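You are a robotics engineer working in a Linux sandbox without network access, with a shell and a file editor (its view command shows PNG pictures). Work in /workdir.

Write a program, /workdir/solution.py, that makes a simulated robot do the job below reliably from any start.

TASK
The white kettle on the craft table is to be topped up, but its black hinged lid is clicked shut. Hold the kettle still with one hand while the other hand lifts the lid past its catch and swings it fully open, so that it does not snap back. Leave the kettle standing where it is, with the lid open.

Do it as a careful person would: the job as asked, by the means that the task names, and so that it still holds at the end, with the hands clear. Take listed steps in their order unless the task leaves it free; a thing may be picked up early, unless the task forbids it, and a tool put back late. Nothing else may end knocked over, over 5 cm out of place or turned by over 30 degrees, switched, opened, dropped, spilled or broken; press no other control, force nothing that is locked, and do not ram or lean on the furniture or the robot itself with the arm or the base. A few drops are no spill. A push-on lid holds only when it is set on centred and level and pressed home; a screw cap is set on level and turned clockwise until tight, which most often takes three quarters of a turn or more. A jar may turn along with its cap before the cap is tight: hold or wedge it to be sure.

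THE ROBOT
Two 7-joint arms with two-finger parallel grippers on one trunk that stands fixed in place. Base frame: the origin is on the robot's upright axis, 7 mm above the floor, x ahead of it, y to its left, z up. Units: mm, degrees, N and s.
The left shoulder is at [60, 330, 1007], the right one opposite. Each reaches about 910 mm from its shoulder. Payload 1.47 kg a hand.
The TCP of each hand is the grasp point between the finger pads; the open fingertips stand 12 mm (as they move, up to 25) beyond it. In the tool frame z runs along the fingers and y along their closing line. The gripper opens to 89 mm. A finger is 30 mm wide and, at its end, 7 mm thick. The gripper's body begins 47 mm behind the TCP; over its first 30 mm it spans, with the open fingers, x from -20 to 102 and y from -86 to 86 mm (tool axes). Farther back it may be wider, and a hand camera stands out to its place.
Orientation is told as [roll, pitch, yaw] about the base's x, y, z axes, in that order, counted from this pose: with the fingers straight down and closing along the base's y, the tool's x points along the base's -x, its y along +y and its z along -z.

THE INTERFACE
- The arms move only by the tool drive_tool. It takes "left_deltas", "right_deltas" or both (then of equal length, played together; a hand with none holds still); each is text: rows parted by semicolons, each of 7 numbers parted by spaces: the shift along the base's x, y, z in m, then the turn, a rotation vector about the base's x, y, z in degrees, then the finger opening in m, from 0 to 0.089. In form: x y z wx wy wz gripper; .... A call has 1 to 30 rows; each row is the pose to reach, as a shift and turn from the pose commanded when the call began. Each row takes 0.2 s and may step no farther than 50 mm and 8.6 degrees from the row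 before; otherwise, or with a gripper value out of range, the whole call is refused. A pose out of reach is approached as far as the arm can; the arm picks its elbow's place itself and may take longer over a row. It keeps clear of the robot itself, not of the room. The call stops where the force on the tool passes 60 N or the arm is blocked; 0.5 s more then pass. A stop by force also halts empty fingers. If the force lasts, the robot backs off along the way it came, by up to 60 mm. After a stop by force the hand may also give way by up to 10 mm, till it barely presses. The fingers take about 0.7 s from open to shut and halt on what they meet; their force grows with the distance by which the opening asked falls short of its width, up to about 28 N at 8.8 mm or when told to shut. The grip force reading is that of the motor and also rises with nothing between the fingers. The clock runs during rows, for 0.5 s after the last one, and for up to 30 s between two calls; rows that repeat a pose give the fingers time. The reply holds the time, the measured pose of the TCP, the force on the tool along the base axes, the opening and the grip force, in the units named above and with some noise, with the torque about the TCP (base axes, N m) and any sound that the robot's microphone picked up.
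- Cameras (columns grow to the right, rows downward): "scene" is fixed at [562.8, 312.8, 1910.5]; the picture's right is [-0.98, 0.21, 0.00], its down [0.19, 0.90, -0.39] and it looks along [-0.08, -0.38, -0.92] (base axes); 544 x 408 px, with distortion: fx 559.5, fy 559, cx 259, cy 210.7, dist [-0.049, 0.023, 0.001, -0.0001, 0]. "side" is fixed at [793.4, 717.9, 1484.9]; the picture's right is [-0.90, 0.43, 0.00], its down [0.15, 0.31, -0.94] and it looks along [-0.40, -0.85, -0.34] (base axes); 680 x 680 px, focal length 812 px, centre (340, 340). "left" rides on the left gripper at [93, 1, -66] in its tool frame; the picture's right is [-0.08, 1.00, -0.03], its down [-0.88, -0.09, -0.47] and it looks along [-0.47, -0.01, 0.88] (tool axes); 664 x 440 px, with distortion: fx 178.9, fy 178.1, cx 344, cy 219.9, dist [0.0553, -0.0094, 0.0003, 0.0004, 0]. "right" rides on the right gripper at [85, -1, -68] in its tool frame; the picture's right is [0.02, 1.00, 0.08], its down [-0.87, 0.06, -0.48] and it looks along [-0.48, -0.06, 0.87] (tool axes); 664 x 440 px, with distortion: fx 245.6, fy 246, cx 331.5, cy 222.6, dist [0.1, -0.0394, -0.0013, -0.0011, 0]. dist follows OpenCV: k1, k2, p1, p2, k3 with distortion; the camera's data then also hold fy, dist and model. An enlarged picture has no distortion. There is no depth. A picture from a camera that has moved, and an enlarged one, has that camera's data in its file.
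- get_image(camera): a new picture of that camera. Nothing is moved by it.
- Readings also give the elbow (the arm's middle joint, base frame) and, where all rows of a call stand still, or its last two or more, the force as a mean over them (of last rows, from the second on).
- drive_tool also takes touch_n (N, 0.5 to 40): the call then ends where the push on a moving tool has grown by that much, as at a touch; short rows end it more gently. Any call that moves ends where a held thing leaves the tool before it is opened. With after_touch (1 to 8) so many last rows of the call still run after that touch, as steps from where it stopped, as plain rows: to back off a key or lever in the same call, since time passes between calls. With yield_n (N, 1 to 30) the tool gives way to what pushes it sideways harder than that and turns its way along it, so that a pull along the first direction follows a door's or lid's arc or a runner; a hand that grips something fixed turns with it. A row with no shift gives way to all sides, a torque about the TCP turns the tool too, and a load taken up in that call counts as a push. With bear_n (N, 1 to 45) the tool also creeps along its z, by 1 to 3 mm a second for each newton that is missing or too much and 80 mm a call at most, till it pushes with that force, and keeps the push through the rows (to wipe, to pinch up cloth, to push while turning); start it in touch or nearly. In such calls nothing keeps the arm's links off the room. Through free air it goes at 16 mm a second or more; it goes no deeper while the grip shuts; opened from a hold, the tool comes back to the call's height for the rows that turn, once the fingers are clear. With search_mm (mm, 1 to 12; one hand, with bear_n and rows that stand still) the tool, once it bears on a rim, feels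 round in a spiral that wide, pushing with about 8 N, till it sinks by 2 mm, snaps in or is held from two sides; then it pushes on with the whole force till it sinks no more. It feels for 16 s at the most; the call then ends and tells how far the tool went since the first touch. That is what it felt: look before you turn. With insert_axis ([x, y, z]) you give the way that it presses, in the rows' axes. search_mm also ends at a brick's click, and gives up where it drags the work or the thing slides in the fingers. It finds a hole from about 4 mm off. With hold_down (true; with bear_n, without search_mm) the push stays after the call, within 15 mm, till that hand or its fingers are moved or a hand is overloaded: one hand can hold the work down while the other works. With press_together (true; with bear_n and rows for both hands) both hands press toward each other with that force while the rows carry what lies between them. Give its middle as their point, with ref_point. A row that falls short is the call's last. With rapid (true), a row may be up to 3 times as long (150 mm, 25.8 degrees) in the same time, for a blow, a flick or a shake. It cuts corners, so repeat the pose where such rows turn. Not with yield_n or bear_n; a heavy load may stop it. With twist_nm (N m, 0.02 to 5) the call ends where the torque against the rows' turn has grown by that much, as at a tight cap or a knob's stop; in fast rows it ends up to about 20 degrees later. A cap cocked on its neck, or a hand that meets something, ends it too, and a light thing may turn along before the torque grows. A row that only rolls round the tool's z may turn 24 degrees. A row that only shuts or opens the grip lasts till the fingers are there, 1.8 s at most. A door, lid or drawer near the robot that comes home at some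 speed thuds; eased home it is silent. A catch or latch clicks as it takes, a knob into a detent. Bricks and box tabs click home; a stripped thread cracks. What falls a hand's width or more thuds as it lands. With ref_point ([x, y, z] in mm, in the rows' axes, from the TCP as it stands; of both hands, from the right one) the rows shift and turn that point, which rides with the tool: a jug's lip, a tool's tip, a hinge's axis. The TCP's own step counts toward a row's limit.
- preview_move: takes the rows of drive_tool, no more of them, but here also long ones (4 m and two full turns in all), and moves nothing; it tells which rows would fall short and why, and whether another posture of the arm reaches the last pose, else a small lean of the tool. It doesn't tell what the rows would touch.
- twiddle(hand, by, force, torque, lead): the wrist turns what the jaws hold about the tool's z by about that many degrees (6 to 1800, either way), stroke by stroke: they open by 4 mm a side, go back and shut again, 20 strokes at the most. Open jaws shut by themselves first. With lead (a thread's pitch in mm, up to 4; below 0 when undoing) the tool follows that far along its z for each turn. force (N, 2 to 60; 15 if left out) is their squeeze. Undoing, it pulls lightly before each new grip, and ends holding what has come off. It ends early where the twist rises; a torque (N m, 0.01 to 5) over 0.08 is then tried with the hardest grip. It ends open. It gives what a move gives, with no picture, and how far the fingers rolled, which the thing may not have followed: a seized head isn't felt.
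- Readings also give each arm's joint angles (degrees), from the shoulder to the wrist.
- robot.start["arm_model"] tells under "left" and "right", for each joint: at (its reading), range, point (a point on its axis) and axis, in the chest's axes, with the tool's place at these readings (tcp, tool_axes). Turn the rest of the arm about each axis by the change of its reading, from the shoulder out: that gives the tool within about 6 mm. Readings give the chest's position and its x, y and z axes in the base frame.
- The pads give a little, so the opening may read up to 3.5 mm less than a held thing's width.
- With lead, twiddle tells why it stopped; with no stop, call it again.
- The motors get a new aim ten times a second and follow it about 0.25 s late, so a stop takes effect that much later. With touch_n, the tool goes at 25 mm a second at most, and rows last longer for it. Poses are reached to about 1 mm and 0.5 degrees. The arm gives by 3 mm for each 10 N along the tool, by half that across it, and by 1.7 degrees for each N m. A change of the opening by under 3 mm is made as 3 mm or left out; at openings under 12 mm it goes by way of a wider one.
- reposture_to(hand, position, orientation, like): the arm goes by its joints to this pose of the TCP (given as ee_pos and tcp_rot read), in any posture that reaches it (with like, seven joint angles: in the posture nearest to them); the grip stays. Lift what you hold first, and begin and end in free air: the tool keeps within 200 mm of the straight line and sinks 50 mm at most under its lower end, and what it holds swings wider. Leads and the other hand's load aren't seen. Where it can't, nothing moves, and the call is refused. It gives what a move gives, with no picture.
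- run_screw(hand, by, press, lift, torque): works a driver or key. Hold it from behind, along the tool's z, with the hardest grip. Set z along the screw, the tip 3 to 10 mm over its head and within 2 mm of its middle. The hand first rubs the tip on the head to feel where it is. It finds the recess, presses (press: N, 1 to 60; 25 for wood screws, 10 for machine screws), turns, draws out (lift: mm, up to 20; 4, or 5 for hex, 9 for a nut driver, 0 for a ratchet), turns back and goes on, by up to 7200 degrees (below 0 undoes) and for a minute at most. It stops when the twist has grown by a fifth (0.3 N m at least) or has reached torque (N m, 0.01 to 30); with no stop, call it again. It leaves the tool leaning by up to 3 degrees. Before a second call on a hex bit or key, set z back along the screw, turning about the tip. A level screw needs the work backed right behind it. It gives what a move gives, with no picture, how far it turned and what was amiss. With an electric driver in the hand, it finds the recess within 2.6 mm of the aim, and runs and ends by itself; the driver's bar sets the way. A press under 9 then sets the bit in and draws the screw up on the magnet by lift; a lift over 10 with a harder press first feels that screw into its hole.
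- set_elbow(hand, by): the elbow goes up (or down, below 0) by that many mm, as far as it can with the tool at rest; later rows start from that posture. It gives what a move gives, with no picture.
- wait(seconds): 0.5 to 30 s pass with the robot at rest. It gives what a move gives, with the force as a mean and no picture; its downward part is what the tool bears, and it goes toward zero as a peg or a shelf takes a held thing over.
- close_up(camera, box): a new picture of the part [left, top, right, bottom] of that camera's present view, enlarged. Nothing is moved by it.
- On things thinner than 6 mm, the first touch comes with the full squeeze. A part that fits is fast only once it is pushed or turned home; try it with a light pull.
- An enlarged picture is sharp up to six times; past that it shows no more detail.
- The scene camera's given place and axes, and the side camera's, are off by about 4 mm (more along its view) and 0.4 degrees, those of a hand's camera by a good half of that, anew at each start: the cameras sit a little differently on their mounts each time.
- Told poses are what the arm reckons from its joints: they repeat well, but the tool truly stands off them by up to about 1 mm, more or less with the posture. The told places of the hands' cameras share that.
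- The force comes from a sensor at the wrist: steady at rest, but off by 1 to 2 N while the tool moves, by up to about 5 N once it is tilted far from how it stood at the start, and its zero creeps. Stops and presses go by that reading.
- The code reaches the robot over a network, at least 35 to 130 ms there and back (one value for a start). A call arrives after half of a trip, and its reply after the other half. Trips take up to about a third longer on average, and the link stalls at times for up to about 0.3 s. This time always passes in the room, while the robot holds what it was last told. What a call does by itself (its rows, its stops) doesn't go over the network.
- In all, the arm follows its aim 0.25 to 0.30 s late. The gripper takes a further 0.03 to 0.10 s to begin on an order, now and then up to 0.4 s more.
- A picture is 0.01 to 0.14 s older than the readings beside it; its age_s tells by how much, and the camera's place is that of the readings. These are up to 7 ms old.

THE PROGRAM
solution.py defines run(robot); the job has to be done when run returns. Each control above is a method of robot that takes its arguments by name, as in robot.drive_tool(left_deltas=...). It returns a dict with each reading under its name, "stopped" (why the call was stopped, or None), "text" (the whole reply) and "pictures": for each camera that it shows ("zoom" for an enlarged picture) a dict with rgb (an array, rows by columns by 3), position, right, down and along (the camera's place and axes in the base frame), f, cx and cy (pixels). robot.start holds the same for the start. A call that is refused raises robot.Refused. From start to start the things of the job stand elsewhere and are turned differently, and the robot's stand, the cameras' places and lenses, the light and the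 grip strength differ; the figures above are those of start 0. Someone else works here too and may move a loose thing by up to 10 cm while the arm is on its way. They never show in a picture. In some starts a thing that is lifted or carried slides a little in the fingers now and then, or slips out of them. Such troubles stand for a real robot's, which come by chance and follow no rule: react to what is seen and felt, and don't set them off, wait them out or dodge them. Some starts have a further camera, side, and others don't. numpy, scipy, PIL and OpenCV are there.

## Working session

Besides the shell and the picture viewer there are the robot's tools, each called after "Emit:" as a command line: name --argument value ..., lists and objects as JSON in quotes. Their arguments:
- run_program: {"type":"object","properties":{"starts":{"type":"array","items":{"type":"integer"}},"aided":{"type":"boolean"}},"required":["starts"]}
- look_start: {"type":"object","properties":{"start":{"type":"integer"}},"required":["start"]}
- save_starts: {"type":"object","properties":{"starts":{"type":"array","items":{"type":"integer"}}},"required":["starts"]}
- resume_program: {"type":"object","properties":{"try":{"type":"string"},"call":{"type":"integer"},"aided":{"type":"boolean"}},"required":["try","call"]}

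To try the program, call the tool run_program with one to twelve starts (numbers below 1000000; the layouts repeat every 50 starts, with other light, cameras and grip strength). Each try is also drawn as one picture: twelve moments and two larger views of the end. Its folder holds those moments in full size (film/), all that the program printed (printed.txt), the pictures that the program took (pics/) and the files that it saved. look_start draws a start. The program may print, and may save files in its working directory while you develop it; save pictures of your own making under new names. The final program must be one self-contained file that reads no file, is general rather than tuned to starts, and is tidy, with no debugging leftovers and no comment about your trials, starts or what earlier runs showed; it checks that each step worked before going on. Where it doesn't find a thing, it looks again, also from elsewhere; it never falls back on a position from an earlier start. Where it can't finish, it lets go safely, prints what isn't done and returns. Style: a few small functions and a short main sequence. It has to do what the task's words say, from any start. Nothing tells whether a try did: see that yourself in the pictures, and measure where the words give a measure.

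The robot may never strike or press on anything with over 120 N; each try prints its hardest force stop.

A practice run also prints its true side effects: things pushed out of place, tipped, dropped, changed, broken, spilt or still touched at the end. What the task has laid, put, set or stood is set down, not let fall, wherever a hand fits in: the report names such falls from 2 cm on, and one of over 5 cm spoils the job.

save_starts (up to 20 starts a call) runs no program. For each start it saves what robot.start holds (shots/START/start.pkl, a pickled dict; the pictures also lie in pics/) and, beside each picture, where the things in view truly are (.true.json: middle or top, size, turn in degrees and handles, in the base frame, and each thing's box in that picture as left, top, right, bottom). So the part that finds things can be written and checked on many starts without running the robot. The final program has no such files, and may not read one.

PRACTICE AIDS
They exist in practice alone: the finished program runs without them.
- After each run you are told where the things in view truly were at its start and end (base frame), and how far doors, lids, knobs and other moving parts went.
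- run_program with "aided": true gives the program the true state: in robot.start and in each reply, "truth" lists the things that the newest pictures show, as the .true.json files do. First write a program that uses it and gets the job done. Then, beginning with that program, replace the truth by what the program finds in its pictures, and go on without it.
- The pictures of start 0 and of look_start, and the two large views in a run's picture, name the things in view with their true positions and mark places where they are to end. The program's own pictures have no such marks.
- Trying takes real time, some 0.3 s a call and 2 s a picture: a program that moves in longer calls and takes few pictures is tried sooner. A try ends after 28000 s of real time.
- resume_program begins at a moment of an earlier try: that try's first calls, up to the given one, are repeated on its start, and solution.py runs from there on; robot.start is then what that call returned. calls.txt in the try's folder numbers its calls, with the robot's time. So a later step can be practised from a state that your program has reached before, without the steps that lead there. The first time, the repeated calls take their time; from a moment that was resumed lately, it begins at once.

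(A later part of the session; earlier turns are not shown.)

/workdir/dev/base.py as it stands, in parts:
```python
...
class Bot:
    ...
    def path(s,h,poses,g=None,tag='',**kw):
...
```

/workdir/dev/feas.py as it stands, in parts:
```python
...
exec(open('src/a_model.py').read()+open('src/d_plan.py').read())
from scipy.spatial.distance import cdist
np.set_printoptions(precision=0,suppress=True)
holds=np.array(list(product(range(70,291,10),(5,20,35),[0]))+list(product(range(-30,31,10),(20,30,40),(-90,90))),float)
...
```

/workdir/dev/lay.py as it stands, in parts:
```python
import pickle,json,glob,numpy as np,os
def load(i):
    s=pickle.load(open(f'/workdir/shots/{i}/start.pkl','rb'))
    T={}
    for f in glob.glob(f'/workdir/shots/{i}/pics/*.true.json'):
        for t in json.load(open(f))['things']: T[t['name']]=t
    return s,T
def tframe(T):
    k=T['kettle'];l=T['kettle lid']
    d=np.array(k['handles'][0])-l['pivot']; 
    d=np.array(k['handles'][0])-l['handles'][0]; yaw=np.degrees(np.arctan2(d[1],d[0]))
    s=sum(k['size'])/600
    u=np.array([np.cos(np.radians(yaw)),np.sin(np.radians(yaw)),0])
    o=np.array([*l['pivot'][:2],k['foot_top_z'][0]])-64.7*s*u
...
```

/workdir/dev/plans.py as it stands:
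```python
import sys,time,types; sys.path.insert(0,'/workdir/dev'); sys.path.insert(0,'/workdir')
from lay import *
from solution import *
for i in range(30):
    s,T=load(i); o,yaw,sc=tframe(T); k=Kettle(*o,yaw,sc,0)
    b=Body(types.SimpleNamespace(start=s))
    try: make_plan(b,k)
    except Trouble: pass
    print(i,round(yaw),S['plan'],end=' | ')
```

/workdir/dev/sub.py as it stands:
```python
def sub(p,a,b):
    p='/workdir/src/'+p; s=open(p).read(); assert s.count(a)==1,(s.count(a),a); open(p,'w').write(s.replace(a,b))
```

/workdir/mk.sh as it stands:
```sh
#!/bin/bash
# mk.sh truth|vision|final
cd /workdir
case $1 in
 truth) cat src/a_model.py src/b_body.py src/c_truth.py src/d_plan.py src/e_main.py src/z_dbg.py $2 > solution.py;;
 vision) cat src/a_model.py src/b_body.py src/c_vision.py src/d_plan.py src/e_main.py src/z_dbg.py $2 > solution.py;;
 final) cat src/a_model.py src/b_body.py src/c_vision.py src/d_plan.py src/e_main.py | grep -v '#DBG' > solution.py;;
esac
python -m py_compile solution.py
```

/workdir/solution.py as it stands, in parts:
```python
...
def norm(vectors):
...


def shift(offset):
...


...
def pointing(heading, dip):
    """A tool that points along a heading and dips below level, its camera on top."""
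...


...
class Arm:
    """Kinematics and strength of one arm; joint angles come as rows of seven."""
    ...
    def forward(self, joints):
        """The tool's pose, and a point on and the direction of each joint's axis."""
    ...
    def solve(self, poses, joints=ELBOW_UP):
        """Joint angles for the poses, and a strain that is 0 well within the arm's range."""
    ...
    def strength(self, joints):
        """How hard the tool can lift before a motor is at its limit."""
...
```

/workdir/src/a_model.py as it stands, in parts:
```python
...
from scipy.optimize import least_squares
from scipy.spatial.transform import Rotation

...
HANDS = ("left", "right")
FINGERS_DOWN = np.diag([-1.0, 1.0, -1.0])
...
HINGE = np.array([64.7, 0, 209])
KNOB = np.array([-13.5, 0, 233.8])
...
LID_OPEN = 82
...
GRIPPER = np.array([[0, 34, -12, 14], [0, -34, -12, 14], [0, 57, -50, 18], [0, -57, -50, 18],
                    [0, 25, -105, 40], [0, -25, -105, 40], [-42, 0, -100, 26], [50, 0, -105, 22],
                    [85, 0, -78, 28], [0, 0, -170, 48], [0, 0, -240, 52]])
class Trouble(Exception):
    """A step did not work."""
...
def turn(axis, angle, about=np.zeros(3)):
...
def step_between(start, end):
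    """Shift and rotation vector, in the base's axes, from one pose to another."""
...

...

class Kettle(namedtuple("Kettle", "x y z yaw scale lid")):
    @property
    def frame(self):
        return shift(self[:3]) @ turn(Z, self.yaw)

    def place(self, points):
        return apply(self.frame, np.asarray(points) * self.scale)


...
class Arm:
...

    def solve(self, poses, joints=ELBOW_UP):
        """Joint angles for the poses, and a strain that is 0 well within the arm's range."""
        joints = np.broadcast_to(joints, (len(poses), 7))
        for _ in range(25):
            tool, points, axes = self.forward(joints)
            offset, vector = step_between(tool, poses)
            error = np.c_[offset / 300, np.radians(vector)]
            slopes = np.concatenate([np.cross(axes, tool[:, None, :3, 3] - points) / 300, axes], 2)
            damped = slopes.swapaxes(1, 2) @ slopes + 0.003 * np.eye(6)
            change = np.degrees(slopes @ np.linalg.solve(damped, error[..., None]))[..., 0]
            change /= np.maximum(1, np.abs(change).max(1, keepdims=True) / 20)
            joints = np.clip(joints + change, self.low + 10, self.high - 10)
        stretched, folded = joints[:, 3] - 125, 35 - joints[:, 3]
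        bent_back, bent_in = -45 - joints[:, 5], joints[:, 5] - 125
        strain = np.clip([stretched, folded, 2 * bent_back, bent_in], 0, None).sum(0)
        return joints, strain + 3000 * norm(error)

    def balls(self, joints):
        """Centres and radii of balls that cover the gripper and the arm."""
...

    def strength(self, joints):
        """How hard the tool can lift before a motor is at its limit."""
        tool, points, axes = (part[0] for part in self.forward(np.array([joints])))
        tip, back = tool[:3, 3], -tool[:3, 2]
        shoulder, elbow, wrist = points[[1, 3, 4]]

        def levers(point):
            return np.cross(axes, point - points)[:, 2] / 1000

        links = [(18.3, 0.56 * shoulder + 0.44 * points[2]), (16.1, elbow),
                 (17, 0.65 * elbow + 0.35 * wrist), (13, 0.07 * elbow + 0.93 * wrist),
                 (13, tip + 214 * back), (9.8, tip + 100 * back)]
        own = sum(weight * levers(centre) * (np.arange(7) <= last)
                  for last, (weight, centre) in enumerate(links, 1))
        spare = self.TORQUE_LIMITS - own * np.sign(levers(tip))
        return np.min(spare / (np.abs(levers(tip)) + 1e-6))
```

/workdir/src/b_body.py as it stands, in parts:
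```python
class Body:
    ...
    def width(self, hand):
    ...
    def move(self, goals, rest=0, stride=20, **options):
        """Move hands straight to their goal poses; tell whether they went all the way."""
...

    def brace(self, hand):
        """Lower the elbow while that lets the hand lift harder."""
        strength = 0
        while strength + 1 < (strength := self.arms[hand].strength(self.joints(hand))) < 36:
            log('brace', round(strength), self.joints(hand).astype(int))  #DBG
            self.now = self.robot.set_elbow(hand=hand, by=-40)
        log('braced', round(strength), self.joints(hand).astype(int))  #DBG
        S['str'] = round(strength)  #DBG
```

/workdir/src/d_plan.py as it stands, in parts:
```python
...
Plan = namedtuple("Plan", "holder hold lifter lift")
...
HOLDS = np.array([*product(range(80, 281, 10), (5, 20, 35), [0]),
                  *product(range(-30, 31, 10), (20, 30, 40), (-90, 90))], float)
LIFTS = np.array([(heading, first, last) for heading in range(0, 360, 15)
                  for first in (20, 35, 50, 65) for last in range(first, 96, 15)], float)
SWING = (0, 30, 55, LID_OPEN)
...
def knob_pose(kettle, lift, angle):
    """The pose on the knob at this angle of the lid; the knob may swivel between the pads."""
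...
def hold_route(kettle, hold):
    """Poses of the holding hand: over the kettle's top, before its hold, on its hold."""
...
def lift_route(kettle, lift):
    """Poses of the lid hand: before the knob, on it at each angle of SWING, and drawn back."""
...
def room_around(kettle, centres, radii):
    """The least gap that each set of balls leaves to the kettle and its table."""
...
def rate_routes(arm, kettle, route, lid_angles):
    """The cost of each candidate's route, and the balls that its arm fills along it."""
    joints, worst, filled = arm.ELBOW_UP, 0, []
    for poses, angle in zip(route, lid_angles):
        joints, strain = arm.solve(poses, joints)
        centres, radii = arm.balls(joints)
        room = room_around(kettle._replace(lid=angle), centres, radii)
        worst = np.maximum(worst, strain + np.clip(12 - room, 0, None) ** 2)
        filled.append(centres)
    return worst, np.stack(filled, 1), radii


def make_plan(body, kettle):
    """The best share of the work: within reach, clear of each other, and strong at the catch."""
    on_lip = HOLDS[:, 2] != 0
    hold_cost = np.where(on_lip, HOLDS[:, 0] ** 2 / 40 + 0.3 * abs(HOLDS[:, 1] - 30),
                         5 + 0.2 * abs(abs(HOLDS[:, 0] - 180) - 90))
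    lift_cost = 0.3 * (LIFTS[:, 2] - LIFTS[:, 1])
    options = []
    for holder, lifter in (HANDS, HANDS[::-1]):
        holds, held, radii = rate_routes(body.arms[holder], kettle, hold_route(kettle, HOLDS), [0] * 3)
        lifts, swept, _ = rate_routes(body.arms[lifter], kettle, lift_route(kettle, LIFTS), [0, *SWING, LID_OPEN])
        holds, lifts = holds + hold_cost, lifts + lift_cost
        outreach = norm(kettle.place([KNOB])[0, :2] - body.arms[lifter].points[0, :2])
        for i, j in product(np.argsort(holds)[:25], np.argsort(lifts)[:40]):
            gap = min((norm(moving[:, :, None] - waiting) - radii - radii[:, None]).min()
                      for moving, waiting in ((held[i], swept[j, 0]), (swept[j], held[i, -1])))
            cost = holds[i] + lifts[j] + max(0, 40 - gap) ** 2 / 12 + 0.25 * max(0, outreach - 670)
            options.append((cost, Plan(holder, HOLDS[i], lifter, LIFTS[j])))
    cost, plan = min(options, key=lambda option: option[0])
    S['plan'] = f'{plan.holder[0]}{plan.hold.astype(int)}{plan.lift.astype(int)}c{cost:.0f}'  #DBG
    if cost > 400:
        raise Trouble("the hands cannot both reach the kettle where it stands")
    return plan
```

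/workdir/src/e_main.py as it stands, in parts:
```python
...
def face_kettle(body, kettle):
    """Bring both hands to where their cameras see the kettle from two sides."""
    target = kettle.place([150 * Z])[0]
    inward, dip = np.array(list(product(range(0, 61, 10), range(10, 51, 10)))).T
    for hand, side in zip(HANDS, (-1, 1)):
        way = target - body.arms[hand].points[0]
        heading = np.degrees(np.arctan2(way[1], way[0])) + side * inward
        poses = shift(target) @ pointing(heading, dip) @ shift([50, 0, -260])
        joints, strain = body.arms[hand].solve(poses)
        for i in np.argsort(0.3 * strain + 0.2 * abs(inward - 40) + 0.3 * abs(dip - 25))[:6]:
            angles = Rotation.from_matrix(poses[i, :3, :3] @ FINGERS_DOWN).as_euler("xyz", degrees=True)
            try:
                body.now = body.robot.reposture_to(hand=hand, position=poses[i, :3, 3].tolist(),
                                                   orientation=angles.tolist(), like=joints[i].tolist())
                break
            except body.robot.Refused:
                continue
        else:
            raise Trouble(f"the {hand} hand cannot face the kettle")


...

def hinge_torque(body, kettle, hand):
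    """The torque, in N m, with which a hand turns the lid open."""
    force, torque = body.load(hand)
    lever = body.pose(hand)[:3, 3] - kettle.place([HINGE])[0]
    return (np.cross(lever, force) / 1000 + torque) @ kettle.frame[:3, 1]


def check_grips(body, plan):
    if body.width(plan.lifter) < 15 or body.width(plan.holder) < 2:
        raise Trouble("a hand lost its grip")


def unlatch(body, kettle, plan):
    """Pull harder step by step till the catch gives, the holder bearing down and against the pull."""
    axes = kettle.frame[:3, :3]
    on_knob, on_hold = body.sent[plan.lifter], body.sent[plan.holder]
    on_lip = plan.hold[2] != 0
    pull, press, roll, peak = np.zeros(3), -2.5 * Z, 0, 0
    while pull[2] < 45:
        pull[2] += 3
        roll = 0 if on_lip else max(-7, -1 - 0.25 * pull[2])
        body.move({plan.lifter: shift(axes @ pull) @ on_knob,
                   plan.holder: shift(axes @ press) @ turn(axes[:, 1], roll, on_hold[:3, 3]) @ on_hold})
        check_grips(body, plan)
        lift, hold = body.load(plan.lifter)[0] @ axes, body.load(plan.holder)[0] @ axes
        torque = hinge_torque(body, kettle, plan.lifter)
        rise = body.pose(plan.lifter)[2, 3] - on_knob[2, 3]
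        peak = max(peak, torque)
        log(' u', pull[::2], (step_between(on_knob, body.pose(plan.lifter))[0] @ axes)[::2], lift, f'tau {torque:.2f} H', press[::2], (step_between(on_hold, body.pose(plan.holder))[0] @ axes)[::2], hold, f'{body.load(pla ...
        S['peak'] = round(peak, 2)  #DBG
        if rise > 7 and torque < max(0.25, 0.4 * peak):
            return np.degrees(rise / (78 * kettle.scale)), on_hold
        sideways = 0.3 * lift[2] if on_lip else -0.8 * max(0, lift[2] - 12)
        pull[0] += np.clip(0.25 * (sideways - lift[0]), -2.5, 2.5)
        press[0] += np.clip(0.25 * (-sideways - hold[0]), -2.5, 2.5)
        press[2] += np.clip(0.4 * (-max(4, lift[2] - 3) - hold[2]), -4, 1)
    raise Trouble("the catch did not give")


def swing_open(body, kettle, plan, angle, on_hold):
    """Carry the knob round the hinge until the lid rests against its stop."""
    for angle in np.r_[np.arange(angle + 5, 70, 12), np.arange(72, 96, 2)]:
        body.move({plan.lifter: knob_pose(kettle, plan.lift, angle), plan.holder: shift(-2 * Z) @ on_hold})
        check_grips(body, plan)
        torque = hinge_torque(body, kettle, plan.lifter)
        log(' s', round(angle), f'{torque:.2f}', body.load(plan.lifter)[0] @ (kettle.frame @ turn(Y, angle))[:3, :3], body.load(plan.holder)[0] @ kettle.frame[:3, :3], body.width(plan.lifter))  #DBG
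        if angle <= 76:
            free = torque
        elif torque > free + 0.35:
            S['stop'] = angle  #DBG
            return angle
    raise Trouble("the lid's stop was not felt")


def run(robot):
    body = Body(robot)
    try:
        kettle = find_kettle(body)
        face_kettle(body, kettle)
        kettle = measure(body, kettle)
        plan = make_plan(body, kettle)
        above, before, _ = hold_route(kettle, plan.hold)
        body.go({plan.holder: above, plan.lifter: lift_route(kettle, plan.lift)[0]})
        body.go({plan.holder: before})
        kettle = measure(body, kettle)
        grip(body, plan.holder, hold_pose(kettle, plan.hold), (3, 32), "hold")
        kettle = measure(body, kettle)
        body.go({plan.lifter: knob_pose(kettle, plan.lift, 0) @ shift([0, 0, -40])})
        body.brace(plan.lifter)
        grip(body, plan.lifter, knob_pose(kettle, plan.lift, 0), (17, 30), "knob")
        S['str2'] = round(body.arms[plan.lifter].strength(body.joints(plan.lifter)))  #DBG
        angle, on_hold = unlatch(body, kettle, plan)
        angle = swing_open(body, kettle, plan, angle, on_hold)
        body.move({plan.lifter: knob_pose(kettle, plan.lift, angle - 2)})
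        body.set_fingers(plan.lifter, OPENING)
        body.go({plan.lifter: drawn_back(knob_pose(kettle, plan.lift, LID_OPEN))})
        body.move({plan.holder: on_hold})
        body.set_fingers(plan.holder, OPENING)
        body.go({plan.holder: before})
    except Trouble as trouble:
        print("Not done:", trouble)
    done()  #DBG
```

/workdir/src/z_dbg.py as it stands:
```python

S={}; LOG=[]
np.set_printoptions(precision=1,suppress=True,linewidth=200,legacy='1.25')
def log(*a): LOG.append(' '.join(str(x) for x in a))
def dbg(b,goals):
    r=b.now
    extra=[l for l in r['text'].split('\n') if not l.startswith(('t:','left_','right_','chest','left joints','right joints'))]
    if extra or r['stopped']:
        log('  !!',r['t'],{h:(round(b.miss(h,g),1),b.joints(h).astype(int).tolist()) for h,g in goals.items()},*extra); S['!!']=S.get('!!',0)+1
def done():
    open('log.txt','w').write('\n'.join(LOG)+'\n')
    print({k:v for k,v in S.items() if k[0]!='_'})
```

```bash
cd /workdir && grep -h brace runs/020_start{23,27}/log.txt | tr -s ' '; cat > dev/str.py <<'E'
import sys,types; sys.path.insert(0,'/workdir/dev'); sys.path.insert(0,'/workdir')
from lay import *
from solution import *
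s,T=load(0); arm=Arm(s['arm_model']['right'],s['chest position'])
def swivel(q,pose,sg):
    best=(arm.strength(q),0); prev=None
    for i in range(40):
        tool,P,A=arm.forward(q[None]); J=np.concatenate([np.cross(A[0],tool[0,:3,3]-P[0])/300,A[0]],1).T
        n=np.linalg.svd(J)[2][-1]; n*=np.sign(n[2])*sg if prev is None else np.sign(n@prev); prev=n
        q,st=arm.solve(pose[None],q+8*n); q=q[0]
        if arm.forward(q[None])[1][0,3,2]<1020: break
        best=max(best,(arm.strength(q),i))
    return best[0]
for r in (620,680,740,800):
  for hd,dip in((0,20),(0,50),(0,65),(50,20),(80,20),(50,50)):
    pose=shift(arm.points[0]+[r,0,60])@pointing(hd,dip)
    q,st=arm.solve(pose[None])
    if st[0]>20: continue
    w=norm((arm.forward(q)[1][0,4]-arm.points[0])[:2])
    print(r,hd,dip,'wrist',round(w),'up',round(arm.strength(q[0])),[round(swivel(q[0],pose,sg)) for sg in(1,-1)],'est',round((50-0.0485*w)/r*1000+3))
E
python dev/str.py
```

```text
brace 22 [ 20 2 -11 116 62 12 -69]
brace 29 [ 85 30 -92 114 91 39 -78]
brace 36 [ 83 43 -97 114 99 51 -77]
braced 26 [ 81 53 -101 115 105 60 -75]
brace 23 [ 24 22 5 94 86 45 -109]
brace 33 [-19 39 65 97 51 22 -97]
braced 26 [-25 51 77 100 21 14 -78]
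620 0 20 wrist 362 up 27 [43, 43] est 55
620 0 50 wrist 403 up 22 [37, 37] est 52
620 0 65 wrist 447 up 23 [41, 41] est 49
620 50 20 wrist 443 up 27 [38, 50] est 49
620 80 20 wrist 553 up 30 [45, 35] est 40
620 50 50 wrist 461 up 24 [37, 49] est 48
680 0 20 wrist 422 up 26 [43, 43] est 46
680 0 50 wrist 463 up 21 [36, 36] est 43
680 0 65 wrist 507 up 23 [42, 42] est 40
680 50 20 wrist 498 up 25 [36, 49] est 41
680 80 20 wrist 606 up 21 [36, 22] est 33
680 50 50 wrist 519 up 24 [39, 43] est 39
740 0 20 wrist 482 up 24 [42, 42] est 39
740 0 50 wrist 523 up 21 [38, 38] est 36
740 0 65 wrist 567 up 22 [28, 28] est 33
740 50 20 wrist 553 up 23 [37, 32] est 34
740 50 50 wrist 578 up 21 [32, 24] est 33
800 0 20 wrist 542 up 21 [24, 24] est 33
800 0 50 wrist 583 up 18 [24, 25] est 30
800 50 20 wrist 607 up 17 [27, 19] est 29
```

```bash
cd /workdir && python - <<'E'
import sys; sys.path.insert(0,'dev')
from sub import sub
p='src/a_model.py'; s=open(p).read()
s=s[:s.index('    def strength(')]+'''    def strength(self, joints):
        """How hard the tool can lift before a motor is at its limit."""
        tool, points, axes = self.forward(joints)
        tip, back = tool[:, :3, 3], -tool[:, :3, 2]
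        shoulder, upper_arm, elbow, wrist = points.swapaxes(0, 1)[1:5]

        def levers(point):
            return np.cross(axes, point[:, None] - points)[..., 2] / 1000

        links = [(18.3, 0.56 * shoulder + 0.44 * upper_arm), (16.1, elbow),
                 (17, 0.65 * elbow + 0.35 * wrist), (13, 0.07 * elbow + 0.93 * wrist),
                 (13, tip + 214 * back), (9.8, tip + 100 * back)]
        own = sum(weight * levers(centre) * (np.arange(7) <= last)
                  for last, (weight, centre) in enumerate(links, 1))
        spare = self.TORQUE_LIMITS - own * np.sign(levers(tip))
        return (spare / (abs(levers(tip)) + 1e-6)).min(1)

    def swivel(self, joints, side):
        """Postures, one after another, that swing the elbow to one side with the tool at rest."""
        pose = self.forward(joints[None])[0]
        postures = [joints]
        for _ in range(24):
            tool, points, axes = self.forward(joints[None])
            shoulder, _, elbow, wrist = points[0, 1:5]
            if elbow[2] < shoulder[2] + 90 and len(postures) > 8:
                break
            free = np.linalg.svd(self.slopes(tool, points, axes)[0])[0][:, -1]
            elbow_speed = free[:3] @ np.cross(axes[0, :3], elbow - points[0, :3])
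            free *= side * np.sign(elbow_speed @ np.cross(wrist - shoulder, elbow - shoulder))
            joints = self.solve(pose, joints + 10 * free)[0][0]
            postures.append(joints)
        return np.array(postures)

'''
open(p,'w').write(s)
sub('a_model.py','''            slopes = np.concatenate([np.cross(axes, tool[:, None, :3, 3] - points) / 300, axes], 2)
''','''            slopes = self.slopes(tool, points, axes)
''')
sub('a_model.py','''    def solve(''','''    @staticmethod
    def slopes(tool, points, axes):
        return np.concatenate([np.cross(axes, tool[:, None, :3, 3] - points) / 300, axes], 2)

    def solve(''')
p='src/b_body.py'; s=open(p).read()
s=s[:s.index('    def brace(')]+'''    def take_posture(self, hand, pose, joints):
        angles = Rotation.from_matrix(pose[:3, :3] @ FINGERS_DOWN).as_euler("xyz", degrees=True)
        try:
            self.now = self.robot.reposture_to(hand=hand, position=pose[:3, 3].tolist(),
                                               orientation=angles.tolist(), like=joints.tolist())
        except self.robot.Refused:
            log('refused', hand, joints.astype(int))  #DBG
            return False
        log('posture', hand, joints.astype(int), self.joints(hand).astype(int), self.now['stopped'] or '')  #DBG
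        return not self.now["stopped"]

    def brace(self, hand, other, pose):
        """Swing the elbow aside, where the arm's motors share the load of lifting at this pose."""
        arm, here, options = self.arms[hand], self.pose(hand), []
        beside, radii = self.arms[other].balls(self.joints(other)[None])
        for side in (-1, 1):
            way = arm.swivel(self.joints(hand), side)
            joints, strain = arm.solve(np.array([pose] * len(way)), way)
            gap = np.minimum.accumulate(gap_between(arm.balls(way)[0][:, -7:], radii[-7:], beside[0], radii))
            merit = np.minimum(arm.strength(joints), 40) - 0.1 * (strain + np.arange(len(way))) - np.clip(40 - gap, 0, None)
            options.append((merit.max(), way[:merit.argmax() + 1]))
            log('side', side, arm.strength(joints).astype(int), gap.astype(int)[-1], merit.argmax())  #DBG
        way = max(options, key=lambda option: option[0])[1]
        for joints in way[:0:-3][::-1]:
            if not self.take_posture(hand, here, joints):
                break
        S['str'] = round(max(o[0] for o in options))  #DBG

'''
open(p,'w').write(s)
sub('a_model.py','''class Kettle(''','''def gap_between(centres, radii, other_centres, other_radii):
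    """The least gap between each set of balls and one other set."""
    distances = cdist(centres.reshape(-1, 3), other_centres) - other_radii
    return (distances.min(1).reshape(centres.shape[:-1]) - radii).min(-1)


class Kettle(''')
sub('a_model.py','''from scipy.spatial.transform''','''from scipy.spatial.distance import cdist
from scipy.spatial.transform''')
p='src/d_plan.py'; s=open(p).read()
s=s[:s.index('def make_plan(')]+'''def make_plan(body, kettle):
    """The best share of the work: within reach, clear of each other, and strong at the catch."""
    on_lip = HOLDS[:, 2] != 0
    hold_cost = on_lip * (HOLDS[:, 0] ** 2 / 50 + 0.3 * abs(HOLDS[:, 1] - 30))
    leverage = np.where(on_lip, 1.05, 0.75 + 0.12 * abs(np.sin(np.radians(HOLDS[:, 0]))))
    options = []
    for holder, lifter in (HANDS, HANDS[::-1]):
        arm = body.arms[lifter]
        holds, held, radii = rate_routes(body.arms[holder], kettle, hold_route(kettle, HOLDS), [0] * 3)
        lifts, swept, _ = rate_routes(arm, kettle, lift_route(kettle, LIFTS), [0, *SWING, LID_OPEN])
        holds, lifts = holds + hold_cost, lifts + 0.3 * (LIFTS[:, 2] - LIFTS[:, 1])
        knob, wrist = kettle.place([KNOB]) - arm.points[0], swept[:, 1, len(GRIPPER)] - arm.points[0]
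        strength = np.minimum(36, 150 - 0.08 * norm(knob[:, :2]) - 0.1 * norm(wrist[:, :2]))
        for i, hold in enumerate(HOLDS):
            gap = np.min([gap_between(swept, radii, held[i, -1], radii).min(1),
                          *(gap_between(swept[:, 0], radii, balls, radii) for balls in held[i])], 0)
            costs = holds[i] + lifts + np.clip(40 - gap, 0, None) ** 2 / 15 + 5 * np.clip(33 - leverage[i] * strength, 0, None)
            options.append((costs.min(), Plan(holder, hold, lifter, LIFTS[costs.argmin()])))
            S.setdefault('_o', {})[costs.min()] = (round(leverage[i] * strength[costs.argmin()]), round(gap[costs.argmin()]))  #DBG
    cost, plan = min(options, key=lambda option: option[0])
    S['plan'] = f'{plan.holder[0]}{plan.hold.astype(int)}{plan.lift.astype(int)}c{cost:.0f}{S["_o"][cost]}'.replace('  ', ' ')  #DBG
    if cost > 400:
        raise Trouble("the hands cannot both reach the kettle where it stands")
    return plan

'''
open(p,'w').write(s)
p='src/e_main.py'; s=open(p).read()
a=s.index('        for i in np.argsort(0.3'); b=s.index('            raise Trouble(f"the {hand} hand cannot face')
s=s[:a]+'''        order = np.argsort(0.3 * strain + 0.2 * abs(inward - 40) + 0.3 * abs(dip - 25))
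        if not any(body.take_posture(hand, poses[i], joints[i]) for i in order[:6]):
'''+s[b:]
s=s.replace('body.brace(plan.lifter)','body.brace(plan.lifter, plan.holder, knob_pose(kettle, plan.lift, 0))').replace('strength(body.joints(plan.lifter)))','strength(body.joints(plan.lifter)[None])[0])')
s=s.replace("body.width(plan.lifter), body.width(plan.holder))  #DBG","body.width(plan.lifter), body.width(plan.holder), round(body.arms[plan.lifter].strength(body.joints(plan.lifter)[None])[0]))  #DBG")
s=s.replace("plan.lifter: shift(axes @ pull) @ on_knob,","plan.lifter: shift(axes @ pull) @ turn(axes[:, 1], 0.25 * pull[2], kettle.place([KNOB])[0]) @ on_knob,").replace('pull[2] < 45','pull[2] < 27')
open(p,'w').write(s)
E
./mk.sh truth; time python dev/plans.py
```

```text
0 6 r[-10 20 -90][255 20 20]c42(38, 28) | 1 101 r[-10 30 90][210 65 65]c398(38, 38) | 2 -86 l[ 10 30 -90][135 50 50]c4(38, 34) | 3 -39 l[-10 20 -90][105 20 20]c26(38, 23) | 4 -88 l[ 10 30 -90][165 50 65]c7(38, 47) | 5 79 r[10 30 90][165 65 65]c6(38, 32) | 6 -127 r[240 20  0][45 20 20]c12(31, 60) | 7 138 l[250 20  0][300 20 20]c435(31, 46) | 8 -109 l[ 10 30 -90][165 65 65]c5(38, 33) | 9 -91 l[ 10 30 -90][150 65 65]c6(38, 32) | 10 -33 l[-20 20 -90][105 20 20]c32(38, 22) | 11 177 l[100 20  0][165 65 95]c46(31, 47) | 12 43 r[10 20 90][255 20 20]c25(38, 24) | 13 155 l[100 20  0][180 65 95]c18(31, 45) | 14 121 l[260 20  0][330 20 20]c13(31, 38) | 15 -177 r[270  5  0][195 65 80]c521(31, 58) | 16 -34 l[-20 20 -90][105 20 20]c42(38, 23) | 17 94 r[-10 20 90][165 65 65]c6(38, 41) | 18 70 r[10 30 90][195 65 65]c6(38, 32) | 19 -22 l[ 0 20 90][105 20 20]c132(38, 29) | 20 -17 l[20 30 90][105 20 20]c29(38, 24) | 21 -156 r[260 20  0][180 65 95]c19(31, 44) | 22 108 r[-10 20 90][165 65 65]c6(38, 42) | 23 -173 l[100 20  0][195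 35 95]c53(31, 32) | 24 -69 l[-10 30 -90][150 50 50]c9(38, 43) | 25 -111 r[100 20  0][45 35 35]c10(31, 44) | 26 -104 l[ 10 30 -90][165 50 65]c7(37, 47) | 27 -25 l[-10 20 -90][105 20 20]c52(38, 24) | 28 167 l[100 20  0][195 50 95]c25(31, 34) | 29 90 r[10 30 90][210 50 50]c3(38, 42) | 
real	1m43.539s
user	1m35.209s
sys	0m8.360s
```

```bash
cd /workdir && python - <<'E'
import sys; sys.path.insert(0,'dev')
from sub import sub
sub('d_plan.py','room_around(kettle._replace(lid=angle), centres, radii)','room_around(kettle._replace(lid=angle), centres[:, :-3], radii[:-3])')
E
./mk.sh truth; sed -i 's/for i in range(30)/for i in map(int,sys.argv[1:]) if sys.argv[1:] else range(30)/' dev/plans.py; python dev/plans.py 1 7 15 19
```

```text
1 101 r[-10 30 90][210 65 65]c2(38, 38) | 7 138 l[250 20  0][300 20 20]c13(31, 46) | 15 -177 r[250  5  0][195 65 80]c41(31, 42) | 19 -22 l[-10 20 -90][105 20 20]c57(38, 29) | 
```

Emit:
run_program --starts '[6,7,15,79,28]' --aided true

```text
start 6: the program ran to its end; ended at 38 s after 30 calls; force stops 0; side effects: kettle lid is still touched; kettle is still touched; picture: runs/021_start6/film.png
truly, at the start (base frame, mm): kettle middle [616.0, -127.0, 892.0], turned -127.0 degrees; kettle lid middle [632.0, -107.0, 985.0], turned to -0.0 degrees (shut 0.0, open 82.0); kettle switch middle [532.0, -91.0, 822.0], turned to -0.0 degrees (shut 0.0, open 14.0)
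truly, at the end (base frame, mm): kettle middle [614.0, -131.0, 895.0], turned -128.0 degrees; kettle lid middle [626.0, -115.0, 989.0], turned to 0.2 degrees (shut 0.0, open 82.0); kettle switch middle [534.0, -89.0, 823.0], turned to 0.0 degrees (shut 0.0, open 14.0); wide flat glue brush middle [863.0, -90.0, 808.0], turned 23.0 degrees; dark blue felt squeegee middle [837.0, -410.0, 804.0], turned -132.0 degrees; round paint brush middle [872.0, -329.0, 809.0], turned -21.0 degrees; paint stir stick middle [948.0, -257.0, 804.0], turned -105.0 degrees; steel teaspoon middle [958.0, -342.0, 868.0], turned -121.0 degrees; white tea mug middle [982.0, -332.0, 856.0], turned -107.0 degrees; clear glue cup middle [1009.0, -212.0, 830.0], turned -125.0 degrees
truly, parts that move: kettle lid turns from 0 (shut) to 82 (open) degrees: -0 at the start, -0 to 0.2 on the way, 0.2 at the end; kettle switch turns from 0 (shut) to 14 (open) degrees: -0 at the start, -0 to -0 on the way, 0 at the end; heat tool switch slides from 0 (shut) to 8 (open) mm: 0 at the start, 0 to 0 on the way, 0 at the end
Not done: the catch did not give
{'plan': 'r[240 20  0][75 20 20]c12(31, 54)', 'whold': (21.2, 26.7), 'str': 37, 'wknob': (22.0, 27.2), 'str2': 37, 'peak': 1.68}

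start 7: the program ran to its end; ended at 55 s after 42 calls; force stops 0; side effects: none; picture: runs/021_start7/film.png
truly, at the start (base frame, mm): kettle middle [679.0, -161.0, 1024.0], turned 138.0 degrees; kettle lid middle [701.0, -182.0, 1132.0], turned to -0.0 degrees (shut 0.0, open 82.0)
truly, at the end (base frame, mm): kettle middle [679.0, -161.0, 1024.0], turned 138.0 degrees; kettle lid middle [661.0, -145.0, 1194.0], turned to 81.9 degrees (shut 0.0, open 82.0); kettle switch middle [730.0, -66.0, 942.0], turned to 0.0 degrees (shut 0.0, open 14.0); wide flat glue brush middle [904.0, 40.0, 925.0], turned 68.0 degrees
truly, parts that move: kettle lid turns from 0 (shut) to 82 (open) degrees: -0 at the start, -0 to 82 on the way, 81.9 at the end; kettle switch turns from 0 (shut) to 14 (open) degrees: -0 at the start, -0 to -0 on the way, 0 at the end
{'plan': 'l[250 20  0][300 20 20]c13(31, 46)', 'whold': (24.4, 27.8), 'str': 39, 'wknob': (25.2, 28.1), 'str2': 40, 'peak': 0.68, 'stop': 86.0}

start 15: the program ran to its end; ended at 58 s after 44 calls; force stops 0; side effects: none; picture: runs/021_start15/film.png
truly, at the start (base frame, mm): kettle middle [635.0, 244.0, 1024.0], turned -177.0 degrees; kettle lid middle [664.0, 244.0, 1131.0], turned to -0.0 degrees (shut 0.0, open 82.0)
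truly, at the end (base frame, mm): kettle middle [634.0, 242.0, 1024.0], turned -179.0 degrees; kettle lid middle [611.0, 241.0, 1193.0], turned to 81.7 degrees (shut 0.0, open 82.0); kettle switch middle [606.0, 344.0, 943.0], turned to 0.0 degrees (shut 0.0, open 14.0); wide flat glue brush middle [855.0, 144.0, 926.0], turned 86.0 degrees
truly, parts that move: kettle lid turns from 0 (shut) to 82 (open) degrees: -0 at the start, -0 to 82 on the way, 81.7 at the end; kettle switch turns from 0 (shut) to 14 (open) degrees: -0 at the start, -0 to -0 on the way, 0 at the end
{'plan': 'r[250  5  0][195 65 80]c41(31, 42)', 'whold': (24.1, 27.3), 'str': 39, 'wknob': (25.2, 27.9), 'str2': 39, 'peak': 1.18, 'stop': 88.0}

start 79: the program ran to its end; ended at 58 s after 48 calls; force stops 0; side effects: none; picture: runs/021_start79/film.png
truly, at the start (base frame, mm): kettle middle [639.0, -49.0, 977.0], turned 90.0 degrees; kettle lid middle [638.0, -78.0, 1081.0], turned to -0.0 degrees (shut 0.0, open 82.0)
truly, at the end (base frame, mm): kettle middle [637.0, -51.0, 977.0], turned 91.0 degrees; kettle lid middle [637.0, -29.0, 1140.0], turned to 82.0 degrees (shut 0.0, open 82.0); kettle switch middle [736.0, -25.0, 899.0], turned to 0.0 degrees (shut 0.0, open 14.0); wide flat glue brush middle [821.0, 84.0, 883.0], turned -10.0 degrees; dark blue felt squeegee middle [818.0, -354.0, 879.0], turned -66.0 degrees; round paint brush middle [906.0, -285.0, 884.0], turned -20.0 degrees; paint stir stick middle [972.0, -175.0, 878.0], turned -96.0 degrees
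truly, parts that move: kettle lid turns from 0 (shut) to 82 (open) degrees: -0 at the start, -0 to 82 on the way, 82 at the end; kettle switch turns from 0 (shut) to 14 (open) degrees: -0 at the start, -0 to -0 on the way, 0 at the end
{'plan': 'r[-10 30 90][210 50 50]c3(38, 42)', 'whold': (12.5, 27.7), 'str': 39, 'wknob': (24.3, 27.5), 'str2': 37, 'peak': 1.49, 'stop': 88.0}

start 28: the program ran to its end; ended at 58 s after 43 calls; force stops 0; side effects: none; picture: runs/021_start28/film.png
truly, at the start (base frame, mm): kettle middle [672.0, 27.0, 934.0], turned 167.0 degrees; kettle lid middle [698.0, 20.0, 1032.0], turned to -0.0 degrees (shut 0.0, open 82.0)
truly, at the end (base frame, mm): kettle middle [670.0, 25.0, 934.0], turned 166.0 degrees; kettle lid middle [650.0, 29.0, 1088.0], turned to 81.8 degrees (shut 0.0, open 82.0); kettle switch middle [670.0, 121.0, 860.0], turned to 0.0 degrees (shut 0.0, open 14.0); wide flat glue brush middle [888.0, 52.0, 845.0], turned 82.0 degrees
truly, parts that move: kettle lid turns from 0 (shut) to 82 (open) degrees: -0 at the start, -0 to 82 on the way, 81.8 at the end; kettle switch turns from 0 (shut) to 14 (open) degrees: 0 at the start, 0 to 0 on the way, 0 at the end
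{'plan': 'l[100 20  0][195 50 95]c25(31, 34)', 'whold': (21.9, 20.1), 'str': 38, 'wknob': (22.8, 20.1), 'str2': 39, 'peak': 0.21, 'stop': 86.0}
```

```bash
cd /workdir && for s in 6 79; do echo == $s; tr -s ' ' < runs/021_start$s/log.txt | grep -v '^ s ' | cut -c1-220; done; grep '^ s ' runs/021_start79/log.txt | tr -s ' ' | cut -d']' -f1 | tr '\n' ' '
```

```text
== 6
posture left [ 20 4 -19 116 80 68 -116] [ 14 4 -13 116 80 68 -116] 
posture right [ 15 -15 -28 126 58 62 -101] [ 15 -15 -27 126 59 62 -101] 
grip hold 21.2 26.7 [-0.8 -0.2 0.2] [-0.4 0. 0.1]
side -1 [23 23 24 24 24 25 25 26 27 28 29 29 29 29 29 29 29 29 29 29 29 29 29 29 29] 299 11
side 1 [23 23 24 24 24 25 26 27 29 31 34 37 30 25 20 17 15 14] 234 11
posture left [ 50 13 -18 109 122 23 -127] [ 49 13 -17 109 122 23 -127] 
posture left [ 69 16 -39 110 122 28 -123] [ 67 16 -37 110 122 27 -123] 
posture left [ 86 23 -60 112 124 35 -117] [ 85 22 -58 111 123 34 -117] 
posture left [ 98 37 -78 114 127 46 -107] [ 97 35 -76 114 127 45 -108] 
grip knob 22.0 27.2 [-2.1 1.3 -0.1] [-0.4 -0.3 -0.5]
 u [0. 3.] [-0.3 0.3] [ 0.2 -1. 6.1] tau 0.59 H [-0. -2.5] [-0. -0.1] [-3.1 1.1 -5.4] -0.75 22.0 20.8 37
 u [-0.1 6. ] [1. 0.9] [ 0.5 -0.2 14.3] tau 1.20 H [ 0.8 -1.9] [-0. 0.] [-1.2 0.5 -3.4] -0.98 22.0 20.8 37
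 u [-0.7 9. ] [1.3 1.4] [-1.3 -1.1 17.8] tau 1.33 H [ 1.5 -5.1] [-0.6 -0.2] [ 0.4 1. -7.3] -1.30 22.0 21.2 37
 u [-1.5 12. ] [1.7 2.1] [-2. -1.9 21.1] tau 1.52 H [ 2.6 -8.1] [-1.1 -0.5] [ 1.7 1.8 -11.4] -1.58 22.0 21.2 37
 u [-2.8 15. ] [2.7 2.8] [-3.7 -1.8 24.4] tau 1.64 H [ 4. -10.8] [-1.2 -1.2] [ 3. 1.8 -15.1] -1.67 22.0 21.6 37
 u [-4.3 18. ] [4.7 3.7] [-5.9 -1.8 26.7] tau 1.68 H [ 5.7 -13.3] [-0.7 -1.5] [ 4.6 1.7 -19.1] -1.74 22.0 22.0 37
 u [-5.8 21. ] [6. 4.4] [-8.4 -2.9 29.8] tau 1.64 H [ 7.5 -15.1] [-0.6 -1.7] [ 6.6 2.9 -22.9] -1.77 22.0 22.8 38
 u [-7.3 24. ] [8.1 5.2] [-8.7 -2.1 30.1] tau 1.57 H [ 9.4 -16.7] [ 0.3 -1.9] [ 8.3 2.3 -24.3] -1.79 21.6 23.2 38
 u [-8.7 27. ] [12.4 6.6] [-7.4 -3.4 31.6] tau 1.47 H [ 11. -17.8] [ 2. -2.6] [ 6.3 3.5 -26.8] -1.82 22.0 24.0 38
== 79
posture left [ 14 0 -9 99 61 68 -89] [ 22 0 -17 99 61 69 -89] 
posture right [ 17 -16 -33 123 65 69 -103] [ 17 -16 -33 123 65 70 -103] 
grip hold 12.5 27.7 [ 0.4 -0.5 -0.1] [-0.3 -0.1 0.4]
side -1 [21 21 21 21 21 21 22 23 24 25 27 29 32 36 36 31 28 25 23 22 21 22 23 25] 312 14
side 1 [21 21 21 22 23 24 26 28 31 35 41 45 39 35 31 29 29 29 30 32 32] 256 10
posture left [ 42 18 -15 79 31 51 -44] [ 39 18 -11 79 29 51 -43] 
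posture left [ 58 21 -37 78 41 55 -48] [ 56 20 -33 78 39 54 -48] 
posture left [ 71 27 -58 77 54 61 -53] [ 69 25 -54 77 51 59 -52] 
posture left [ 78 38 -77 75 69 70 -57] [ 77 35 -73 75 66 68 -57] 
grip knob 24.3 27.5 [-1.8 -0.9 0. ] [-0. 0.1 0.1]
 u [0. 3.] [0.8 0.4] [-2.2 1.5 4. ] tau 0.25 H [-0. -2.5] [-0.7 0.6] [ 1.6 -3.1 -2.7] 0.44 24.3 12.2 36
 u [0.9 6. ] [1.1 0.4] [-0.9 3.8 7.2] tau 0.60 H [-0.7 -3. ] [-0.6 0.6] [ 0.7 -2.8 -2.9] 0.49 24.3 12.2 36
 u [1.6 9. ] [1.3 0.6] [-0.4 4.1 10.5] tau 0.85 H [-1.4 -3.5] [-0.7 0.6] [-0.2 -3.1 -4. ] 0.53 24.3 12.2 35
 u [ 2.5 12. ] [1.2 0.7] [ 0.1 4.8 13.5] tau 1.00 H [-2.2 -4.9] [-0.8 0.7] [-0.3 -3.8 -5.7] 0.52 24.3 12.2 35
 u [ 3.5 15. ] [1.7 1.2] [ 1.7 6.2 17.1] tau 1.33 H [-3.1 -6.9] [-0.7 1. ] [-0.9 -5.7 -9.4] 0.53 24.3 11.5 34
 u [ 4.4 18. ] [1.6 1.3] [ 2.2 5.1 19.2] tau 1.49 H [-4.2 -8.7] [-1.2 0.7] [ -2.3 -4.5 -10.3] 0.60 24.3 11.5 34
 u [ 5.3 21. ] [ 6.9 21.5] [-1.7 2.2 1. ] tau 0.04 H [ -5.1 -11.1] [-5. 0.1] [ 0.3 -2.2 -12.7] 0.61 24.0 11.5 33
 s 21 0.03 [ 2. 1.9 -2.   s 33 0.01 [ 1.9 1.9 -0.4  s 45 0.02 [ 2.6 1.1 -0.2  s 57 -0.00 [ 2.1 -0.3 -0.3  s 69 0.01 [3.1 0.7 0.4  s 72 -0.00 [ 3.1 -0.7 -0.3  s 74 0.00 [ 3.2 -0.5 0.5  s 76 0.01 [ 2.5 -0.8 -0.1  s 78 -0.01 [ 2.6 -1. -0.3  s 80 -0.03 [ 2.6 -0.4 -0.9  s 82 -0.03 [ 2. 0.1 -0.1  s 84 0.19 [2.3 0.7 1.4  s 86 0.26 [2.4 0.9 2.6  s 88 0.41 [3.1 1.2 3.7 
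```

```bash
cd /workdir && python - <<'E'
import sys; sys.path.insert(0,'dev')
from sub import sub
sub('a_model.py','''    def strength(self, joints):
        """How hard the tool can lift before a motor is at its limit."""''','''    def strength(self, joints, way):
        """How hard the tool can pull this way before a motor is at its limit."""''')
sub('a_model.py','''        def levers(point):
            return np.cross(axes, point[:, None] - points)[..., 2] / 1000''','''        def levers(point, direction=Z):
            return np.cross(axes, point[:, None] - points) @ direction / 1000''')
sub('a_model.py','''own * np.sign(levers(tip))
        return (spare / (abs(levers(tip)) + 1e-6)).min(1)''','''own * np.sign(levers(tip, way))
        return (spare / (abs(levers(tip, way)) + 1e-6)).min(1)''')
sub('b_body.py','def brace(self, hand, other, pose):','def brace(self, hand, other, pose, pull):')
sub('b_body.py','np.minimum(arm.strength(joints), 40)','np.minimum(arm.strength(joints, pull), 44)')
sub('b_body.py','arm.strength(joints).astype','arm.strength(joints, pull).astype')
p='src/e_main.py'; s=open(p).read()
a=s.index('def unlatch('); b=s.index('def swing_open')
s=s[:a]+'''def pull_on_knob(plan, lift):
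    """The force for this much lift: square to the hinge, or leaning away from a held handle lest the kettle tip."""
    return np.array([0.25 * lift if plan.hold[2] else -0.7 * max(0, lift - 13), 0, lift])


def unlatch(body, kettle, plan):
    """Pull harder step by step till the catch gives, the holder bearing down and against the pull."""
    axes, knob = kettle.frame[:3, :3], kettle.place([KNOB])[0]
    on_knob, on_hold = body.sent[plan.lifter], body.sent[plan.holder]
    pull, press, twist, peak = np.zeros(3), np.zeros(3), 0, 0
    for lift in np.arange(5, 48, 2.5):
        force = pull_on_knob(plan, lift)
        pull += 0.45 * (force - body.load(plan.lifter)[0] @ axes)
        press += 0.45 * (0.25 * lift * Z - force - body.load(plan.holder)[0] @ axes)
        pull /= max(1, norm(pull) / 30)
        twist += 2 * (0.01 * lift - torque_about(body, plan.lifter, knob, axes[:, 1]))
        roll = 0 if plan.hold[2] else -0.2 * lift
        body.move({plan.lifter: shift(axes @ pull) @ turn(axes[:, 1], min(twist, 8), knob) @ on_knob,
                   plan.holder: shift(axes @ press) @ turn(axes[:, 1], roll, on_hold[:3, 3]) @ on_hold})
        check_grips(body, plan)
        torque = hinge_torque(body, kettle, plan.lifter)
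        rise = body.pose(plan.lifter)[2, 3] - on_knob[2, 3]
        peak = max(peak, torque)
        log(' u', pull, f'{twist:.1f}', (step_between(on_knob, body.pose(plan.lifter))[0] @ axes)[::2], body.load(plan.lifter)[0] @ axes, f'tau {torque:.2f} H', press[::2], (step_between(on_hold, body.pose(plan.holder))[0] @ axes)[::2], body.load(plan.holder)[0] @ axes, f'{body.load(plan.holder)[1] @ axes[:, 1]:.2f}', body.width(plan.lifter), body.width(plan.holder))  #DBG
        S['peak'] = round(peak, 2)  #DBG
        if rise > 7 and torque < max(0.35, 0.4 * peak):
            return np.degrees(rise / (78 * kettle.scale)), on_hold
    raise Trouble("the catch did not give")


'''+s[b:]
a=s.index('def hinge_torque('); b=s.index('def check_grips')
s=s[:a]+'''def torque_about(body, hand, point, axis):
    force, torque = body.load(hand)
    return (np.cross(body.pose(hand)[:3, 3] - point, force) / 1000 + torque) @ axis


def hinge_torque(body, kettle, hand):
    """The torque, in N m, with which a hand turns the lid open."""
    return torque_about(body, hand, kettle.place([HINGE])[0], kettle.frame[:3, 1])


'''+s[b:]
s=s.replace("knob_pose(kettle, plan.lift, 0))\n        grip","knob_pose(kettle, plan.lift, 0), kettle.frame[:3, :3] @ pull_on_knob(plan, 33) / 33)\n        grip").replace("[None])[0])  #DBG","[None], kettle.frame[:3, :3] @ pull_on_knob(plan, 33) / 33)[0])  #DBG")
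open(p,'w').write(s)
E
./mk.sh truth
```

```text
(no output)
```

Emit:
run_program --starts '[6]' --aided true

```text
start 6: the program ran to its end; ended at 43 s after 38 calls; force stops 0; side effects: kettle lid is still touched; kettle is still touched; picture: runs/022_start6/film.png
truly, at the start (base frame, mm): kettle middle [616.0, -127.0, 892.0], turned -127.0 degrees; kettle lid middle [632.0, -107.0, 985.0], turned to -0.0 degrees (shut 0.0, open 82.0); kettle switch middle [532.0, -91.0, 822.0], turned to -0.0 degrees (shut 0.0, open 14.0)
truly, at the end (base frame, mm): kettle middle [613.0, -134.0, 892.0], turned -131.0 degrees; kettle lid middle [629.0, -115.0, 986.0], turned to 0.2 degrees (shut 0.0, open 82.0); kettle switch middle [531.0, -92.0, 822.0], turned to 0.0 degrees (shut 0.0, open 14.0); wide flat glue brush middle [863.0, -90.0, 808.0], turned 23.0 degrees; dark blue felt squeegee middle [837.0, -410.0, 804.0], turned -132.0 degrees; round paint brush middle [872.0, -329.0, 809.0], turned -21.0 degrees; paint stir stick middle [948.0, -257.0, 804.0], turned -105.0 degrees; steel teaspoon middle [958.0, -342.0, 868.0], turned -121.0 degrees; white tea mug middle [982.0, -332.0, 856.0], turned -107.0 degrees; clear glue cup middle [1009.0, -212.0, 830.0], turned -125.0 degrees
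truly, parts that move: kettle lid turns from 0 (shut) to 82 (open) degrees: -0 at the start, -0 to 0.2 on the way, 0.2 at the end; kettle switch turns from 0 (shut) to 14 (open) degrees: -0 at the start, -0 to -0 on the way, 0 at the end; heat tool switch slides from 0 (shut) to 8 (open) mm: 0 at the start, 0 to 0 on the way, 0 at the end
Not done: the catch did not give
{'plan': 'r[240 20  0][75 20 20]c12(31, 54)', 'whold': (20.8, 26.8), 'str': 35, 'wknob': (21.6, 26.7), 'str2': 34, 'peak': 1.84}
```

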